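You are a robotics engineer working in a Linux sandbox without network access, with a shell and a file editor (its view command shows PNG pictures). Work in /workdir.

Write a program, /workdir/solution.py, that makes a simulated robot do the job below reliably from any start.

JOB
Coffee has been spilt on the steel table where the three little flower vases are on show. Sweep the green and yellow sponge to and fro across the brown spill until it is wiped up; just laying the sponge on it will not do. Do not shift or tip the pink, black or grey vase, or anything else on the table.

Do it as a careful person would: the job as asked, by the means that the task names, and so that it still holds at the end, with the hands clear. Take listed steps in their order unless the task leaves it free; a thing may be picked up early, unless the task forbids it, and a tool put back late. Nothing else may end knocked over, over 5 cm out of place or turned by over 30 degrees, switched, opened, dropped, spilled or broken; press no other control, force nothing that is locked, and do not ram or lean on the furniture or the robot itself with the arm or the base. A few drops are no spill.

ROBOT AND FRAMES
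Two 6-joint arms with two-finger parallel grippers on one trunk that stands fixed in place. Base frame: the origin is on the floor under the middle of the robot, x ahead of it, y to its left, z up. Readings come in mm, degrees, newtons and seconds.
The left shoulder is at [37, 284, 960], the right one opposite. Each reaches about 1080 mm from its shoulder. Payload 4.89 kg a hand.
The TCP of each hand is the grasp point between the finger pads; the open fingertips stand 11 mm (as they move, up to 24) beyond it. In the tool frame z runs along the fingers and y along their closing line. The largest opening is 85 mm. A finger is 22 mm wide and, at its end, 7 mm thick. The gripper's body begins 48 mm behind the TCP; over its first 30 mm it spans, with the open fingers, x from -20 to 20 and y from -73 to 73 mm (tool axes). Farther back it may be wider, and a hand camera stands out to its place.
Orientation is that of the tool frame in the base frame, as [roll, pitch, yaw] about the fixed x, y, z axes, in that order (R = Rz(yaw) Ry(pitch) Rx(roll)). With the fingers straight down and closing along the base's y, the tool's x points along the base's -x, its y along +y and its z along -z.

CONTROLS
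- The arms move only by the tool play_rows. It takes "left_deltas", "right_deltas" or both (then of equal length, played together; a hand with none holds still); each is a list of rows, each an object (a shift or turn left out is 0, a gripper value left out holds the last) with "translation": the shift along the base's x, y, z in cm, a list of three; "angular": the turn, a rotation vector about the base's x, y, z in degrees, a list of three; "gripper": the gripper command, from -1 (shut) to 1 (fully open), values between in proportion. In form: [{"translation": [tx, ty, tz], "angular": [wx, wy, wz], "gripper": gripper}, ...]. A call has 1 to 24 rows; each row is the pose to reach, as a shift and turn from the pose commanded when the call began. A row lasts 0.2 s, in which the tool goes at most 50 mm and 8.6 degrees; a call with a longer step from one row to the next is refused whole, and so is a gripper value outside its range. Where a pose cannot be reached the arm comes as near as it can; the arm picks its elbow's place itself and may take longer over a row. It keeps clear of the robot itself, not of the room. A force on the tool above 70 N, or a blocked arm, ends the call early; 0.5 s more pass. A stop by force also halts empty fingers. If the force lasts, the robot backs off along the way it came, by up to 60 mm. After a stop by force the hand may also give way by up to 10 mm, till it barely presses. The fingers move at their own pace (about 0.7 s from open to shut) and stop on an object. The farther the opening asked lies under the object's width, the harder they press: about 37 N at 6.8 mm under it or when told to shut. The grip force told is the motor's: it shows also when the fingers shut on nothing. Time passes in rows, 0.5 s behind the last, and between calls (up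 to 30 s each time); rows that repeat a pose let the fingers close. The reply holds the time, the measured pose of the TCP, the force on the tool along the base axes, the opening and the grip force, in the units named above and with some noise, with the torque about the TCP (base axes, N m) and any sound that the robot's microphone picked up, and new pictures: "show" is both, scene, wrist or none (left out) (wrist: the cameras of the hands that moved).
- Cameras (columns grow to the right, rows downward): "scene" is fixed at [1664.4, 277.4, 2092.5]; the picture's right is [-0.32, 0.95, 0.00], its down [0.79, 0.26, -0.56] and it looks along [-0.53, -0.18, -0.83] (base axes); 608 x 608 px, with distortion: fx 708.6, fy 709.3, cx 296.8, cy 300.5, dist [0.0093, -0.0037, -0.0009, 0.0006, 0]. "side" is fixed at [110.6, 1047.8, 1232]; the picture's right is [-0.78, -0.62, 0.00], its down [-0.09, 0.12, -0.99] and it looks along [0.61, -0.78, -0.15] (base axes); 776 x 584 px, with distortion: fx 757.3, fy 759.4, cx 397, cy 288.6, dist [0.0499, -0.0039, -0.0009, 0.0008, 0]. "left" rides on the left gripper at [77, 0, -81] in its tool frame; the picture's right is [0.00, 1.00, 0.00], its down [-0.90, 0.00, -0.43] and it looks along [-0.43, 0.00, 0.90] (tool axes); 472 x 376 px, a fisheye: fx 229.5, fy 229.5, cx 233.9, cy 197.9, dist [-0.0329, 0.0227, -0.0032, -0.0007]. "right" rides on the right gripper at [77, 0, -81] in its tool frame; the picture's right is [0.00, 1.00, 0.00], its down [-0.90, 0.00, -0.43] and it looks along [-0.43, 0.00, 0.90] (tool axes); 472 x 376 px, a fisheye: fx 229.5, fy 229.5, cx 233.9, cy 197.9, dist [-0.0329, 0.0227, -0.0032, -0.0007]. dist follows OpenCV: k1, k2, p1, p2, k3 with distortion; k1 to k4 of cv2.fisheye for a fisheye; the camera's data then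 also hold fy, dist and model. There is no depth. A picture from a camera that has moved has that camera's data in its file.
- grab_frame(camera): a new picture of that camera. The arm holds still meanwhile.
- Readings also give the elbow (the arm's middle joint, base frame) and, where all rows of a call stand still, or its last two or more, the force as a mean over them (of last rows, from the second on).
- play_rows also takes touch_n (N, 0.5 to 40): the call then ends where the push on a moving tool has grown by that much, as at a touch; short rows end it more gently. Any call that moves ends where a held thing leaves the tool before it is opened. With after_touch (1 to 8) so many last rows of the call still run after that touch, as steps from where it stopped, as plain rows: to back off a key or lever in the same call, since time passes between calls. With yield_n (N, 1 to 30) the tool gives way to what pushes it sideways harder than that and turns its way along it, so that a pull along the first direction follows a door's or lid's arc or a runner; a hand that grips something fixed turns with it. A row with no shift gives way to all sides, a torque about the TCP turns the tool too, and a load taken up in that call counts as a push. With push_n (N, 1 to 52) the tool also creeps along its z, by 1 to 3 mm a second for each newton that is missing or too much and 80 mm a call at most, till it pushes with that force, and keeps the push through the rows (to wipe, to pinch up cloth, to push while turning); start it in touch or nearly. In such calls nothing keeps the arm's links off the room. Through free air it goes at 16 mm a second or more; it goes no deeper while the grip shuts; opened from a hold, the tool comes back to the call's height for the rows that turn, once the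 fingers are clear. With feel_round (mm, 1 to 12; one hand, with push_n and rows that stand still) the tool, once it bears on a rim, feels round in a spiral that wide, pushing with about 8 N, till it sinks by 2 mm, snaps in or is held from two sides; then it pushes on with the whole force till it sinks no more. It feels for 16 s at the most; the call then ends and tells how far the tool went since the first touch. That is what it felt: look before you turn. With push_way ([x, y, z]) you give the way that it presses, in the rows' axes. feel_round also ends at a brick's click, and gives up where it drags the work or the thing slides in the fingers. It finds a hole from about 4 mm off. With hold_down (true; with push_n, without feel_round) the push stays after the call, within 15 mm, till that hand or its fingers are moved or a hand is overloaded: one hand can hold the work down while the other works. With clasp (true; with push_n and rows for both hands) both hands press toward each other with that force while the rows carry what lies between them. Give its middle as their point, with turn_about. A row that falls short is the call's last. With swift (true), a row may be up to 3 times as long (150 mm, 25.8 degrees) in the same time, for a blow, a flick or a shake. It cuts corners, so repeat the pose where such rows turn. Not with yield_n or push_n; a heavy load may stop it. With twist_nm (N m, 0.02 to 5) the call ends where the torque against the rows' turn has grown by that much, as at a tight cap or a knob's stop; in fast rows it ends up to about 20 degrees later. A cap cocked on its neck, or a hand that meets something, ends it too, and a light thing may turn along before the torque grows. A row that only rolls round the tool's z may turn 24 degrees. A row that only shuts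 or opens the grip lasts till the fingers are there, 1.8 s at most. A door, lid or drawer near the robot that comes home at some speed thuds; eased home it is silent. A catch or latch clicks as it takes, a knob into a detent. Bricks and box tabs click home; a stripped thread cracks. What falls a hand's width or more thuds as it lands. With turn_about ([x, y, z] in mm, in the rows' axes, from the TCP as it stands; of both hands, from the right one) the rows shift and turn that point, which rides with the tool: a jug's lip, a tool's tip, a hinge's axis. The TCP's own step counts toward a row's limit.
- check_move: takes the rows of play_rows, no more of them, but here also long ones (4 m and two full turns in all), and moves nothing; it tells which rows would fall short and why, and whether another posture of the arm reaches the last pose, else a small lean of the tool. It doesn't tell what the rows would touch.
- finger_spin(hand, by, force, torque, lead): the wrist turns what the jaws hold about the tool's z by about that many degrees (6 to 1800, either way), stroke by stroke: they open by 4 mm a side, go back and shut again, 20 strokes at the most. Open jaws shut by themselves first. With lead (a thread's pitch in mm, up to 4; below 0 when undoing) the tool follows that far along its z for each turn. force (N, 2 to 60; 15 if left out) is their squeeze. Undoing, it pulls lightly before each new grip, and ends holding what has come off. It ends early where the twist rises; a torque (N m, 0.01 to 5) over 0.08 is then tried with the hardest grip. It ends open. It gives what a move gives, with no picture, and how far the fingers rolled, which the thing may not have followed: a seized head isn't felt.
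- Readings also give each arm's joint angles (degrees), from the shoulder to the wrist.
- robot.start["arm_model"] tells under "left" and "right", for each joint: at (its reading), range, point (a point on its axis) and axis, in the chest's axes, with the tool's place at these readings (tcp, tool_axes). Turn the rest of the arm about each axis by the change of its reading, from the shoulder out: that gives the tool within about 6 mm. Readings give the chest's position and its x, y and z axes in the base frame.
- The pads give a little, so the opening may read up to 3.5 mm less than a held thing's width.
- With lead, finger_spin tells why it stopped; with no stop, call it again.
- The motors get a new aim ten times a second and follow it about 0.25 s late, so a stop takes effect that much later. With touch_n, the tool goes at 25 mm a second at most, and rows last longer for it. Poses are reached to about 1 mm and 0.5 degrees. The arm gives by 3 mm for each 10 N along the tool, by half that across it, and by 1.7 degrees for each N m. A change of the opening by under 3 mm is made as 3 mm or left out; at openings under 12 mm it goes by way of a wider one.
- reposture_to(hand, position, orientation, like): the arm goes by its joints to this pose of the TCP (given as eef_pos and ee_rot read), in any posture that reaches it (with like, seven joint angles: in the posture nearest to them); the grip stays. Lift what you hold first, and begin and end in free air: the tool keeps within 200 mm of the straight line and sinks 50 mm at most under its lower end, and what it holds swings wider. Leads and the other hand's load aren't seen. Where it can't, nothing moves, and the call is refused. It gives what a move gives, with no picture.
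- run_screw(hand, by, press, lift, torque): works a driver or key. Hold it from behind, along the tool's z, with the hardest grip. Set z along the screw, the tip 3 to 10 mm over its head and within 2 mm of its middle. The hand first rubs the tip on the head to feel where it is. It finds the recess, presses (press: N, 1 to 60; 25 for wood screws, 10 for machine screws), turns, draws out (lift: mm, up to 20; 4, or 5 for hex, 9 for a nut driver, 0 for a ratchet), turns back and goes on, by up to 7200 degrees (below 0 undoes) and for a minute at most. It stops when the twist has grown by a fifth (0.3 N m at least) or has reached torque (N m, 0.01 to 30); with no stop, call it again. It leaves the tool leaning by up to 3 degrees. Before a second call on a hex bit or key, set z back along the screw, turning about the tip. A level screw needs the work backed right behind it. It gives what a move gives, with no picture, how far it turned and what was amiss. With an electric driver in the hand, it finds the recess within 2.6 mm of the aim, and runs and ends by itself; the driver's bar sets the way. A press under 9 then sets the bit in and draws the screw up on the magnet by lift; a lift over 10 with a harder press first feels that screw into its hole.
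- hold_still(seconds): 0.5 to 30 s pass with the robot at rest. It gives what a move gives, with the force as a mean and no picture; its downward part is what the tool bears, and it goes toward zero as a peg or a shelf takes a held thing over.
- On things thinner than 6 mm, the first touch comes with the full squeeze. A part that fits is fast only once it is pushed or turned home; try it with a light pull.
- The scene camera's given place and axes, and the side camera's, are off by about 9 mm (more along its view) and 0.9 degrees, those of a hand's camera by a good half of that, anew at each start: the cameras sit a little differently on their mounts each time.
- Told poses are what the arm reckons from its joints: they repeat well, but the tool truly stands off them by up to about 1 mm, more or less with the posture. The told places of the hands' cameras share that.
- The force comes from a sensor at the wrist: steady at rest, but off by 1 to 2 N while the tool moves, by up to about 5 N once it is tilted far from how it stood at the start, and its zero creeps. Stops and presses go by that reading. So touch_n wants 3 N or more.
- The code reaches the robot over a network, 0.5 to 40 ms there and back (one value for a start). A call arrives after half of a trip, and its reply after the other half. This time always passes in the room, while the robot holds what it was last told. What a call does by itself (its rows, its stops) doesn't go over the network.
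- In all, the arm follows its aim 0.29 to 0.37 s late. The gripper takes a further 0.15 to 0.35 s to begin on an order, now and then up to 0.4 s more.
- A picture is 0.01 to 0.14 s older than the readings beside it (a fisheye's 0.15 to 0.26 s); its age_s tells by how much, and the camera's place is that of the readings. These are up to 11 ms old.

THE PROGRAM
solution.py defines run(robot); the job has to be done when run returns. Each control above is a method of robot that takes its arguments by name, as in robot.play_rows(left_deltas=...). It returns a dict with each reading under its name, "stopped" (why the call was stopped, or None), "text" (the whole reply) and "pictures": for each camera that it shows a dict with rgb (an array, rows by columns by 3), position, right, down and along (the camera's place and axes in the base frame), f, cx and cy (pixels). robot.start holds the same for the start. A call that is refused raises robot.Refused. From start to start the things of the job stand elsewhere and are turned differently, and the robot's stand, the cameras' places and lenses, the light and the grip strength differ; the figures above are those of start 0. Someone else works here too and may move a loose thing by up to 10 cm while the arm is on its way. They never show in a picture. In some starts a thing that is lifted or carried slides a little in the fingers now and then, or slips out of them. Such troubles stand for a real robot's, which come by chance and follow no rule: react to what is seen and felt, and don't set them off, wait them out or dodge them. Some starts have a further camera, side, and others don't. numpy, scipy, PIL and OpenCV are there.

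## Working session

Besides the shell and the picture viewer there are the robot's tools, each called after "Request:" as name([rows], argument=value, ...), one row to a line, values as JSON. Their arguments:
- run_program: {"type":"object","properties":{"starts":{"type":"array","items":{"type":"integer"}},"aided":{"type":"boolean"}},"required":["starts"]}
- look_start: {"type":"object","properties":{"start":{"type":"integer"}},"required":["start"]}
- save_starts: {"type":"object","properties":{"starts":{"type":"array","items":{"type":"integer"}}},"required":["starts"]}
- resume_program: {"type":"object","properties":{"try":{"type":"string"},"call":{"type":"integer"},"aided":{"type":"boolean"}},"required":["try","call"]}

Start 0 reads:
t: 0.0
left_eef_pos: [628.2, 186.7, 1086.8]
left_ee_rot: [180.0, 0.0, 180.0]
left_contact_force: [0.0, 0.0, 0.0]
left_moment: [0.0, 0.0, 0.0]
left_finger_gap: 85.3
left_finger_force: 0.0
left_joint angles: [9.7, 15.0, 0.0, 81.2, 96.1, 90.0, 9.7]
left_elbow: [167.0, 395.0, 1371.1]
right_eef_pos: [583.7, -360.4, 1072.2]
right_ee_rot: [179.9, -0.1, 179.9]
right_contact_force: [0.0, 0.0, 0.0]
right_moment: [0.0, 0.0, 0.0]
right_finger_gap: 85.3
right_finger_force: 0.1
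right_joint angles: [-8.3, 3.3, 0.0, 97.0, 100.2, 89.9, -8.2]
right_elbow: [85.0, -417.0, 1384.1]
chest position: [0.1, -0.2, 959.9]
chest axes: [[1.0, 0.0, 0.0], [0.0, 1.0, 0.0], [0.0, 0.0, 1.0]]
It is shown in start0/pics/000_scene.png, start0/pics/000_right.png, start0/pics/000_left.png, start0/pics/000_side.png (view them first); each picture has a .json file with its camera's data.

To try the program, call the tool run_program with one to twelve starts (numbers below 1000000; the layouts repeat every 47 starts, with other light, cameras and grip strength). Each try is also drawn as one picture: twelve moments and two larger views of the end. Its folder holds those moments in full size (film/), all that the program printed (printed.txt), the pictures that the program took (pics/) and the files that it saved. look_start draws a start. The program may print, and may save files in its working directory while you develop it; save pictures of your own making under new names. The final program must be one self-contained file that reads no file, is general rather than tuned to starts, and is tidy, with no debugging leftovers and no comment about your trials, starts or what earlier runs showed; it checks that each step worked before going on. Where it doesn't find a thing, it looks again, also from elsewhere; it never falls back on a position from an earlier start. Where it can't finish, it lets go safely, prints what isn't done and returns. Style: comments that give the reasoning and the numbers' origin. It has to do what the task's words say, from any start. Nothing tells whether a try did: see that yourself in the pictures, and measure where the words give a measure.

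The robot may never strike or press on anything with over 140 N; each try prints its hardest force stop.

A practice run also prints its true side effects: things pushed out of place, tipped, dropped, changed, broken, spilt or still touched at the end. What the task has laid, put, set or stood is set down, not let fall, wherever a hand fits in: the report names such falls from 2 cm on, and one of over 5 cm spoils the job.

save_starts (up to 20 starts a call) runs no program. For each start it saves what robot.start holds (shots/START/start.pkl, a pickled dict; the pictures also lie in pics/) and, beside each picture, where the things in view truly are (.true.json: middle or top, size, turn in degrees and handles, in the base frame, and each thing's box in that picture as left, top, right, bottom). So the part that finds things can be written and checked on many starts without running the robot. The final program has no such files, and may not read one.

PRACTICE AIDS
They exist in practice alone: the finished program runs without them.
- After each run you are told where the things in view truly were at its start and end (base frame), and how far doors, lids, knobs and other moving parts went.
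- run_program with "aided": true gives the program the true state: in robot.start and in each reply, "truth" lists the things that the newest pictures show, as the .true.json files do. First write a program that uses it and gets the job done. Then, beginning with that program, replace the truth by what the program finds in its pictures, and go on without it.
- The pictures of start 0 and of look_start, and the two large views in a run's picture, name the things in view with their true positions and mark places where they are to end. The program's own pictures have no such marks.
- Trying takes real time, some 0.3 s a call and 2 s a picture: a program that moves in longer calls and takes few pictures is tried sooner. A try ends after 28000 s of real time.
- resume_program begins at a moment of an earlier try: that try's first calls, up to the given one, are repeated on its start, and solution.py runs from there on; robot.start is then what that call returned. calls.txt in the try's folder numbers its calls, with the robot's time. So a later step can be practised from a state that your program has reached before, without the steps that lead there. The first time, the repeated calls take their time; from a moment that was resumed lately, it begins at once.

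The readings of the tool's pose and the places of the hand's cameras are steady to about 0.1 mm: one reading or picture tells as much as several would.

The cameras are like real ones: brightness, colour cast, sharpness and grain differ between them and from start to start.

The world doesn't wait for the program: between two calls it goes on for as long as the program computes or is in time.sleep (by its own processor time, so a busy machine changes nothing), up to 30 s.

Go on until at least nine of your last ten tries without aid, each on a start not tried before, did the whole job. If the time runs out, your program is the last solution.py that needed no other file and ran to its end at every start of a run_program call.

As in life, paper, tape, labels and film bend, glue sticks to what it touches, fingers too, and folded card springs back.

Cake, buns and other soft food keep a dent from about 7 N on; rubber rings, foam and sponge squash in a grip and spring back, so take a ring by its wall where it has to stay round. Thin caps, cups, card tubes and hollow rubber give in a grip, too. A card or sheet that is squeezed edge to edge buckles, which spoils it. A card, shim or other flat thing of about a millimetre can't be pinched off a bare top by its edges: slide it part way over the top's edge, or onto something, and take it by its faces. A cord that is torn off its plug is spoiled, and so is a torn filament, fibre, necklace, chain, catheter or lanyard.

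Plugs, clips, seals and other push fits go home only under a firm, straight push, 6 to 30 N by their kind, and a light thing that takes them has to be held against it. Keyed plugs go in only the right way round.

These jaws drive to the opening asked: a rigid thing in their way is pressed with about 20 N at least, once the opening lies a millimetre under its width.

```bash
cd /workdir; ls -laR . | head -50; cat start0/pics/*.json; python3 -c "import cv2, scipy, numpy; print(cv2.__version__, scipy.__version__, numpy.__version__)"; nproc
```

```text
.:
total 16
drwxr-xr-x  4 agent agent 4096 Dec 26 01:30 .
drwxr-xr-x 22 root  root  4096 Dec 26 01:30 ..
drwxr-xr-x  2 agent agent 4096 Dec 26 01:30 pics
drwxr-xr-x  3 agent agent 4096 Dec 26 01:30 start0

./pics:
total 8
drwxr-xr-x 2 agent agent 4096 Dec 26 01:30 .
drwxr-xr-x 4 agent agent 4096 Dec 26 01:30 ..

./start0:
total 12
drwxr-xr-x 3 agent agent 4096 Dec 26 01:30 .
drwxr-xr-x 4 agent agent 4096 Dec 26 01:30 ..
drwxr-xr-x 2 agent agent 4096 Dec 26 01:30 pics

./start0/pics:
total 1700
drwxr-xr-x 2 agent agent   4096 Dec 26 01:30 .
drwxr-xr-x 3 agent agent   4096 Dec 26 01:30 ..
-rw-r--r-- 1 agent agent    272 Jan  1  1970 000_left.json
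-rw-r--r-- 1 agent agent 265951 Jan  1  1970 000_left.png
-rw-r--r-- 1 agent agent    270 Jan  1  1970 000_right.json
-rw-r--r-- 1 agent agent 247757 Jan  1  1970 000_right.png
-rw-r--r-- 1 agent agent    275 Jan  1  1970 000_scene.json
-rw-r--r-- 1 agent agent 573751 Jan  1  1970 000_scene.png
-rw-r--r-- 1 agent agent    275 Jan  1  1970 000_side.json
-rw-r--r-- 1 agent agent 619992 Jan  1  1970 000_side.png
{"position": [550.1, 186.9, 1167.6], "right": [-0.0001, 1.0, 0.0008], "down": [0.9028, -0.0003, 0.4301], "along": [0.4301, 0.0007, -0.9028], "f": 229.5, "cx": 233.9, "cy": 197.9, "fy": 229.5, "dist": [-0.0329, 0.0227, -0.0032, -0.0007], "model": "fisheye", "age_s": 0.212}{"position": [507.2, -361.2, 1153.7], "right": [0.0008, 1.0, 0.003], "down": [0.9032, -0.002, 0.4293], "along": [0.4293, 0.0024, -0.9032], "f": 229.5, "cx": 233.9, "cy": 197.9, "fy": 229.5, "dist": [-0.0329, 0.0227, -0.0032, -0.0007], "model": "fisheye", "age_s": 0.218}{"position": [1664.4, 277.4, 2092.5], "right": [-0.3151, 0.949, 0.0], "down": [0.7863, 0.2611, -0.5599], "along": [-0.5314, -0.1764, -0.8286], "f": 708.6, "cx": 296.8, "cy": 300.5, "fy": 709.3, "dist": [0.0093, -0.0037, -0.0009, 0.0006, 0], "model": "radial", "age_s": 0.096}{"position": [110.6, 1047.8, 1232.0], "right": [-0.7845, -0.6201, 0.0], "down": [-0.0909, 0.115, -0.9892], "along": [0.6134, -0.776, -0.1466], "f": 757.3, "cx": 397.0, "cy": 288.6, "fy": 759.4, "dist": [0.0499, -0.0039, -0.0009, 0.0008, 0], "model": "radial", "age_s": 0.094}4.12.0 1.16.1 2.3.5
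2
```

View /workdir/start0/pics/000_scene.png

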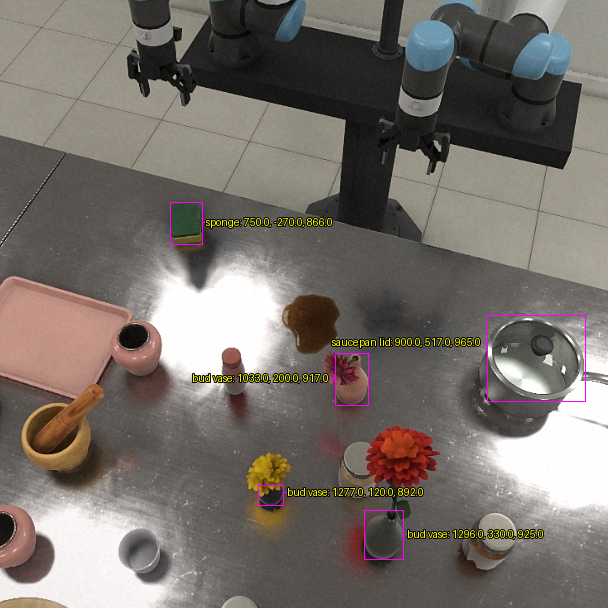

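View /workdir/start0/pics/000_right.png

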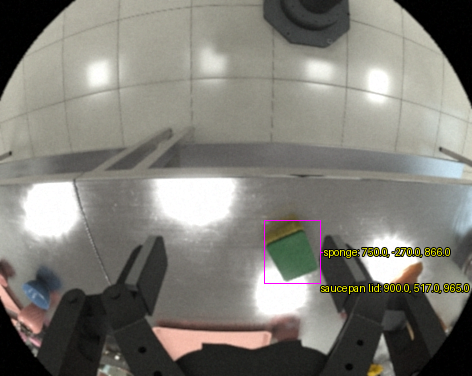

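View /workdir/start0/pics/000_left.png

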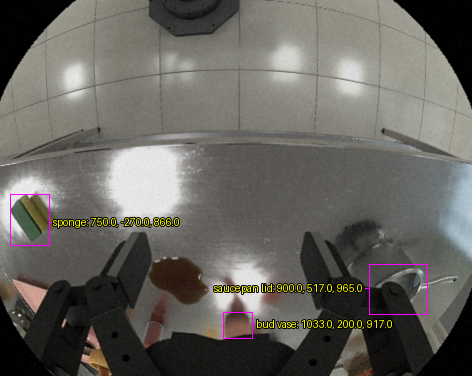

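View /workdir/start0/pics/000_side.png

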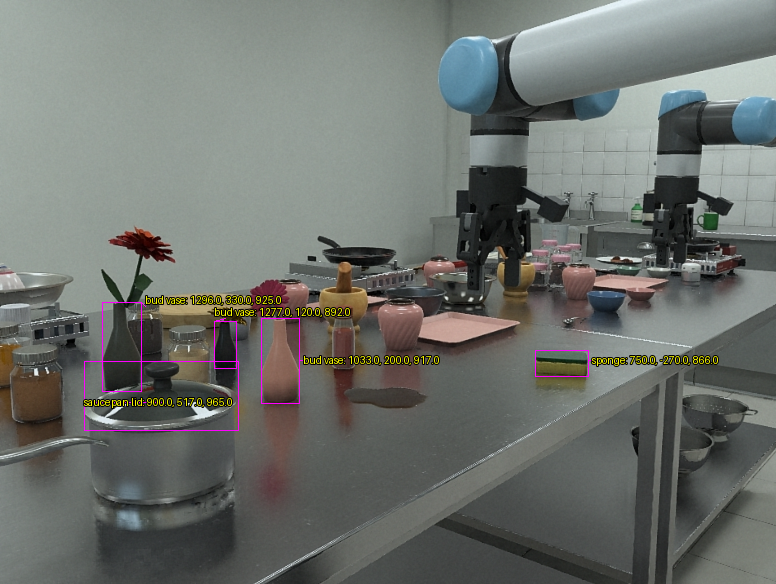

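Request:
save_starts(starts=[0,1,2,3,4,5,6,7,8,9,10,11,12,13,14,15,16,17,18,19])

```text
shots/0: start.pkl, pics/000_scene.true.json, pics/000_right.true.json, pics/000_left.true.json, pics/000_side.true.json
shots/1: start.pkl, pics/000_scene.true.json, pics/000_right.true.json, pics/000_left.true.json, pics/000_side.true.json
shots/2: start.pkl, pics/000_scene.true.json, pics/000_right.true.json, pics/000_left.true.json, pics/000_side.true.json
shots/3: start.pkl, pics/000_scene.true.json, pics/000_right.true.json, pics/000_left.true.json, pics/000_side.true.json
shots/4: start.pkl, pics/000_scene.true.json, pics/000_right.true.json, pics/000_left.true.json, pics/000_side.true.json
shots/5: start.pkl, pics/000_scene.true.json, pics/000_right.true.json, pics/000_left.true.json, pics/000_side.true.json
shots/6: start.pkl, pics/000_scene.true.json, pics/000_right.true.json, pics/000_left.true.json, pics/000_side.true.json
shots/7: start.pkl, pics/000_scene.true.json, pics/000_right.true.json, pics/000_left.true.json, pics/000_side.true.json
shots/8: start.pkl, pics/000_scene.true.json, pics/000_right.true.json, pics/000_left.true.json, pics/000_side.true.json
shots/9: start.pkl, pics/000_scene.true.json, pics/000_right.true.json, pics/000_left.true.json, pics/000_side.true.json
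shots/10: start.pkl, pics/000_scene.true.json, pics/000_right.true.json, pics/000_left.true.json, pics/000_side.true.json
shots/11: start.pkl, pics/000_scene.true.json, pics/000_right.true.json, pics/000_left.true.json, pics/000_side.true.json
shots/12: start.pkl, pics/000_scene.true.json, pics/000_right.true.json, pics/000_left.true.json, pics/000_side.true.json
shots/13: start.pkl, pics/000_scene.true.json, pics/000_right.true.json, pics/000_left.true.json, pics/000_side.true.json
shots/14: start.pkl, pics/000_scene.true.json, pics/000_right.true.json, pics/000_left.true.json, pics/000_side.true.json
shots/15: start.pkl, pics/000_scene.true.json, pics/000_right.true.json, pics/000_left.true.json, pics/000_side.true.json
shots/16: start.pkl, pics/000_scene.true.json, pics/000_right.true.json, pics/000_left.true.json, pics/000_side.true.json
shots/17: start.pkl, pics/000_scene.true.json, pics/000_right.true.json, pics/000_left.true.json, pics/000_side.true.json
shots/18: start.pkl, pics/000_scene.true.json, pics/000_right.true.json, pics/000_left.true.json, pics/000_side.true.json
shots/19: start.pkl, pics/000_scene.true.json, pics/000_right.true.json, pics/000_left.true.json, pics/000_side.true.json
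```

Request:
save_starts(starts=[20,21,22,23,24,25,26,27,28,29,30,31,32,33,34,35,36,37,38,39])

```text
shots/20: start.pkl, pics/000_scene.true.json, pics/000_right.true.json, pics/000_left.true.json, pics/000_side.true.json
shots/21: start.pkl, pics/000_scene.true.json, pics/000_right.true.json, pics/000_left.true.json, pics/000_side.true.json
shots/22: start.pkl, pics/000_scene.true.json, pics/000_right.true.json, pics/000_left.true.json, pics/000_side.true.json
shots/23: start.pkl, pics/000_scene.true.json, pics/000_right.true.json, pics/000_left.true.json, pics/000_side.true.json
shots/24: start.pkl, pics/000_scene.true.json, pics/000_right.true.json, pics/000_left.true.json, pics/000_side.true.json
shots/25: start.pkl, pics/000_scene.true.json, pics/000_right.true.json, pics/000_left.true.json, pics/000_side.true.json
shots/26: start.pkl, pics/000_scene.true.json, pics/000_right.true.json, pics/000_left.true.json, pics/000_side.true.json
shots/27: start.pkl, pics/000_scene.true.json, pics/000_right.true.json, pics/000_left.true.json, pics/000_side.true.json
shots/28: start.pkl, pics/000_scene.true.json, pics/000_right.true.json, pics/000_left.true.json, pics/000_side.true.json
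shots/29: start.pkl, pics/000_scene.true.json, pics/000_right.true.json, pics/000_left.true.json, pics/000_side.true.json
shots/30: start.pkl, pics/000_scene.true.json, pics/000_right.true.json, pics/000_left.true.json, pics/000_side.true.json
shots/31: start.pkl, pics/000_scene.true.json, pics/000_right.true.json, pics/000_left.true.json, pics/000_side.true.json
shots/32: start.pkl, pics/000_scene.true.json, pics/000_right.true.json, pics/000_left.true.json, pics/000_side.true.json
shots/33: start.pkl, pics/000_scene.true.json, pics/000_right.true.json, pics/000_left.true.json, pics/000_side.true.json
shots/34: start.pkl, pics/000_scene.true.json, pics/000_right.true.json, pics/000_left.true.json, pics/000_side.true.json
shots/35: start.pkl, pics/000_scene.true.json, pics/000_right.true.json, pics/000_left.true.json, pics/000_side.true.json
shots/36: start.pkl, pics/000_scene.true.json, pics/000_right.true.json, pics/000_left.true.json, pics/000_side.true.json
shots/37: start.pkl, pics/000_scene.true.json, pics/000_right.true.json, pics/000_left.true.json, pics/000_side.true.json
shots/38: start.pkl, pics/000_scene.true.json, pics/000_right.true.json, pics/000_left.true.json, pics/000_side.true.json
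shots/39: start.pkl, pics/000_scene.true.json, pics/000_right.true.json, pics/000_left.true.json, pics/000_side.true.json
```

Request:
save_starts(starts=[40,41,42,43,44,45,46])

```text
shots/40: start.pkl, pics/000_scene.true.json, pics/000_right.true.json, pics/000_left.true.json, pics/000_side.true.json
shots/41: start.pkl, pics/000_scene.true.json, pics/000_right.true.json, pics/000_left.true.json, pics/000_side.true.json
shots/42: start.pkl, pics/000_scene.true.json, pics/000_right.true.json, pics/000_left.true.json, pics/000_side.true.json
shots/43: start.pkl, pics/000_scene.true.json, pics/000_right.true.json, pics/000_left.true.json, pics/000_side.true.json
shots/44: start.pkl, pics/000_scene.true.json, pics/000_right.true.json, pics/000_left.true.json, pics/000_side.true.json
shots/45: start.pkl, pics/000_scene.true.json, pics/000_right.true.json, pics/000_left.true.json, pics/000_side.true.json
shots/46: start.pkl, pics/000_scene.true.json, pics/000_right.true.json, pics/000_left.true.json, pics/000_side.true.json
```

```bash
cd /workdir; ls -R shots/0; cat shots/0/pics/*.true.json; python3 -c "
import pickle
d=pickle.load(open('shots/0/start.pkl','rb'))
for k,v in d.items():
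    if k=='pictures':
        for c,p in v.items(): print(c,{a:(b if a!='rgb' else b.shape) for a,b in p.items()})
    else: print(k, repr(v))
"
```

```text
shots/0:
pics
start.pkl

shots/0/pics:
000_left.json
000_left.png
000_left.true.json
000_right.json
000_right.png
000_right.true.json
000_scene.json
000_scene.png
000_scene.true.json
000_side.json
000_side.png
000_side.true.json
{"time_s": 0.0, "things": [{"name": "sponge", "centre": [750.0, -270.0, 866.0], "corners": [[776.0, -223.0, 853.0], [696.0, -264.0, 853.0], [724.0, -317.0, 853.0], [804.0, -276.0, 879.0]], "top_z": 882.0, "box": [10, 194, 49, 245]}, {"name": "bud vase", "centre": [1033.0, 200.0, 917.0], "size": [62.0, 62.0, 135.0], "yaw": 0.0, "tilt": 0, "foot_top_z": [850.0, 985.0], "box": [223, 312, 252, 338]}, {"name": "bud vase", "centre": [1277.0, 120.0, 892.0], "size": [44.0, 44.0, 85.0], "yaw": 0.0, "tilt": 0, "foot_top_z": [850.0, 935.0]}, {"name": "bud vase", "centre": [1296.0, 330.0, 925.0], "size": [62.0, 62.0, 150.0], "yaw": 0.0, "tilt": 0, "foot_top_z": [850.0, 1000.0]}, {"name": "saucepan lid", "centre": [900.0, 517.0, 965.0], "size": [180.0, 180.0, 58.0], "yaw": 90.0, "tilt": 0, "foot_top_z": [936.0, 995.0], "handles": [[900.0, 517.0, 988.0]], "box": [369, 264, 427, 314]}]}{"time_s": 0.0, "things": [{"name": "sponge", "centre": [750.0, -270.0, 866.0], "corners": [[776.0, -223.0, 853.0], [696.0, -264.0, 853.0], [724.0, -317.0, 853.0], [804.0, -276.0, 879.0]], "top_z": 882.0, "box": [264, 220, 320, 283]}, {"name": "bud vase", "centre": [1033.0, 200.0, 917.0], "size": [62.0, 62.0, 135.0], "yaw": 0.0, "tilt": 0, "foot_top_z": [850.0, 985.0]}, {"name": "bud vase", "centre": [1277.0, 120.0, 892.0], "size": [44.0, 44.0, 85.0], "yaw": 0.0, "tilt": 0, "foot_top_z": [850.0, 935.0]}, {"name": "bud vase",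 "centre": [1296.0, 330.0, 925.0], "size": [62.0, 62.0, 150.0], "yaw": 0.0, "tilt": 0, "foot_top_z": [850.0, 1000.0]}, {"name": "saucepan lid", "centre": [900.0, 517.0, 965.0], "size": [180.0, 180.0, 58.0], "yaw": 90.0, "tilt": 0, "foot_top_z": [936.0, 995.0], "handles": [[900.0, 517.0, 988.0]], "box": [477, 287, 480, 295]}]}{"time_s": 0.0, "things": [{"name": "sponge", "centre": [750.0, -270.0, 866.0], "corners": [[776.0, -223.0, 853.0], [696.0, -264.0, 853.0], [724.0, -317.0, 853.0], [804.0, -276.0, 879.0]], "top_z": 882.0, "box": [170, 202, 202, 244]}, {"name": "bud vase", "centre": [1033.0, 200.0, 917.0], "size": [62.0, 62.0, 135.0], "yaw": 0.0, "tilt": 0, "foot_top_z": [850.0, 985.0], "box": [335, 353, 368, 405]}, {"name": "bud vase", "centre": [1277.0, 120.0, 892.0], "size": [44.0, 44.0, 85.0], "yaw": 0.0, "tilt": 0, "foot_top_z": [850.0, 935.0], "box": [258, 485, 283, 505]}, {"name": "bud vase", "centre": [1296.0, 330.0, 925.0], "size": [62.0, 62.0, 150.0], "yaw": 0.0, "tilt": 0, "foot_top_z": [850.0, 1000.0], "box": [364, 510, 403, 559]}, {"name": "saucepan lid", "centre": [900.0, 517.0, 965.0], "size": [180.0, 180.0, 58.0], "yaw": 90.0, "tilt": 0, "foot_top_z": [936.0, 995.0], "handles": [[900.0, 517.0, 988.0]], "box": [487, 315, 585, 401]}]}{"time_s": 0.0, "things": [{"name": "sponge", "centre": [750.0, -270.0, 866.0], "corners": [[776.0, -223.0, 853.0], [696.0, -264.0, 853.0], [724.0, -317.0, 853.0], [804.0, -276.0, 879.0]], "top_z": 882.0, "box": [535, 350, 588, 376]}, {"name": "bud vase", "centre": [1033.0, 200.0, 917.0], "size": [62.0, 62.0, 135.0], "yaw": 0.0, "tilt": 0, "foot_top_z": [850.0, 985.0], "box": [261, 318, 299, 403]}, {"name": "bud vase", "centre": [1277.0, 120.0, 892.0], "size": [44.0, 44.0, 85.0], "yaw": 0.0, "tilt": 0, "foot_top_z": [850.0,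 935.0], "box": [214, 321, 236, 368]}, {"name": "bud vase", "centre": [1296.0, 330.0, 925.0], "size": [62.0, 62.0, 150.0], "yaw": 0.0, "tilt": 0, "foot_top_z": [850.0, 1000.0], "box": [102, 302, 141, 391]}, {"name": "saucepan lid", "centre": [900.0, 517.0, 965.0], "size": [180.0, 180.0, 58.0], "yaw": 90.0, "tilt": 0, "foot_top_z": [936.0, 995.0], "handles": [[900.0, 517.0, 988.0]], "box": [84, 361, 238, 430]}]}stopped None
text 't: 0.0\nleft_eef_pos: [628.2, 186.7, 1086.8]\nleft_ee_rot: [180.0, 0.0, 180.0]\nleft_contact_force: [0.0, 0.0, 0.0]\nleft_moment: [0.0, 0.0, 0.0]\nleft_finger_gap: 85.3\nleft_finger_force: 0.0\nleft_joint angles: [9.7, 15.0, 0.0, 81.2, 96.1, 90.0, 9.7]\nleft_elbow: [167.0, 395.0, 1371.1]\nright_eef_pos: [583.7, -360.4, 1072.2]\nright_ee_rot: [179.9, -0.1, 179.9]\nright_contact_force: [0.0, 0.0, 0.0]\nright_moment: [0.0, 0.0, 0.0]\nright_finger_gap: 85.3\nright_finger_force: 0.1\nright_joint angles: [-8.3, 3.3, 0.0, 97.0, 100.2, 89.9, -8.2]\nright_elbow: [85.0, -417.0, 1384.1]\nchest position: [0.1, -0.2, 959.9]\nchest axes: [[1.0, 0.0, 0.0], [0.0, 1.0, 0.0], [0.0, 0.0, 1.0]]'
t 0.0
left_eef_pos [628.2, 186.7, 1086.8]
left_ee_rot [180.0, 0.0, 180.0]
left_contact_force [0.0, 0.0, 0.0]
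left_moment [0.0, 0.0, 0.0]
left_finger_gap 85.3
left_finger_force 0.0
left_joint angles [9.7, 15.0, 0.0, 81.2, 96.1, 90.0, 9.7]
left_elbow [167.0, 395.0, 1371.1]
right_eef_pos [583.7, -360.4, 1072.2]
right_ee_rot [179.9, -0.1, 179.9]
right_contact_force [0.0, 0.0, 0.0]
right_moment [0.0, 0.0, 0.0]
right_finger_gap 85.3
right_finger_force 0.1
right_joint angles [-8.3, 3.3, 0.0, 97.0, 100.2, 89.9, -8.2]
right_elbow [85.0, -417.0, 1384.1]
chest position [0.1, -0.2, 959.9]
chest axes [[1.0, 0.0, 0.0], [0.0, 1.0, 0.0], [0.0, 0.0, 1.0]]
scene {'position': array([1664.4,  277.4, 2092.5]), 'right': array([-0.3151,  0.949 ,  0.    ]), 'down': array([ 0.7863,  0.2611, -0.5599]), 'along': array([-0.5314, -0.1764, -0.8286]), 'f': 708.6, 'cx': 296.8, 'cy': 300.5, 'fy': 709.3, 'dist': array([ 0.0093, -0.0037, -0.0009,  0.0006,  0.    ]), 'model': 'radial', 'age_s': 0.096, 'rgb': (608, 608, 3)}
right {'position': array([ 507.2, -361.2, 1153.7]), 'right': array([8.e-04, 1.e+00, 3.e-03]), 'down': array([ 0.9032, -0.002 ,  0.4293]), 'along': array([ 0.4293,  0.0024, -0.9032]), 'f': 229.5, 'cx': 233.9, 'cy': 197.9, 'fy': 229.5, 'dist': array([-0.0329,  0.0227, -0.0032, -0.0007]), 'model': 'fisheye', 'age_s': 0.218, 'rgb': (376, 472, 3)}
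left {'position': array([ 550.1,  186.9, 1167.6]), 'right': array([-1.e-04,  1.e+00,  8.e-04]), 'down': array([ 9.028e-01, -3.000e-04,  4.301e-01]), 'along': array([ 4.301e-01,  7.000e-04, -9.028e-01]), 'f': 229.5, 'cx': 233.9, 'cy': 197.9, 'fy': 229.5, 'dist': array([-0.0329,  0.0227, -0.0032, -0.0007]), 'model': 'fisheye', 'age_s': 0.212, 'rgb': (376, 472, 3)}
side {'position': array([ 110.6, 1047.8, 1232. ]), 'right': array([-0.7845, -0.6201,  0.    ]), 'down': array([-0.0909,  0.115 , -0.9892]), 'along': array([ 0.6134, -0.776 , -0.1466]), 'f': 757.3, 'cx': 397.0, 'cy': 288.6, 'fy': 759.4, 'dist': array([ 0.0499, -0.0039, -0.0009,  0.0008,  0.    ]), 'model': 'radial', 'age_s': 0.094, 'rgb': (584, 776, 3)}
arm_model {'left': {'at': [9.72, 14.95, 0.0, 81.17, 96.12, 90.0, 9.72], 'range': [[-170.0, 170.0], [-95.0, 112.0], [0.0, 0.0], [2.0, 164.0], [-66.0, 273.0], [-170.0, 170.0], [-175.0, 175.0]], 'point': [[60.0, 420.0, 0.0], [36.7, 284.0, 0.0], [36.7, 284.0, 0.0], [166.9, 394.6, 410.6], [551.1, 328.8, 368.8], [529.6, 203.6, 368.8], [628.2, 186.7, 268.8]], 'axis': [[0.0, 0.0, -1.0], [0.1688, 0.9856, 0.0], [0.0, 0.0, 0.0], [0.1688, 0.9856, 0.0], [-0.1688, -0.9856, 0.0], [0.9856, -0.1688, -0.0001], [0.0, -0.0001, 1.0]], 'slides': [False, False, False, False, False, False, False], 'tcp': [628.2, 186.7, 126.8], 'tool_axes': [[-1.0, 0.0, 0.0], [0.0, 1.0, 0.0001], [0.0, 0.0001, -1.0]]}, 'right': {'at': [-8.3, 3.26, 0.0, 97.03, 100.23, 89.9, -8.24], 'range': [[-170.0, 170.0], [-95.0, 112.0], [0.0, 0.0], [2.0, 164.0], [-66.0, 273.0], [-170.0, 170.0], [-175.0, 175.0]], 'point': [[60.0, -420.0, 0.0], [79.9, -283.4, 0.0], [79.9, -283.4, 0.0], [84.9, -416.6, 424.3], [466.6, -472.2, 354.3], [484.9, -346.6, 354.3], [583.8, -360.8, 254.1]], 'axis': [[0.0, 0.0, 1.0], [0.1443, 0.9895,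 0.0], [0.0, 0.0, 0.0], [0.1443, 0.9895, 0.0], [-0.1443, -0.9895, 0.0], [-0.9895, 0.1443, 0.0012], [-0.0009, 0.002, -1.0]], 'slides': [False, False, False, False, False, False, False], 'tcp': [583.7, -360.5, 112.1], 'tool_axes': [[-1.0, 0.001, 0.0009], [0.001, 1.0, 0.002], [-0.0009, 0.002, -1.0]]}}
```

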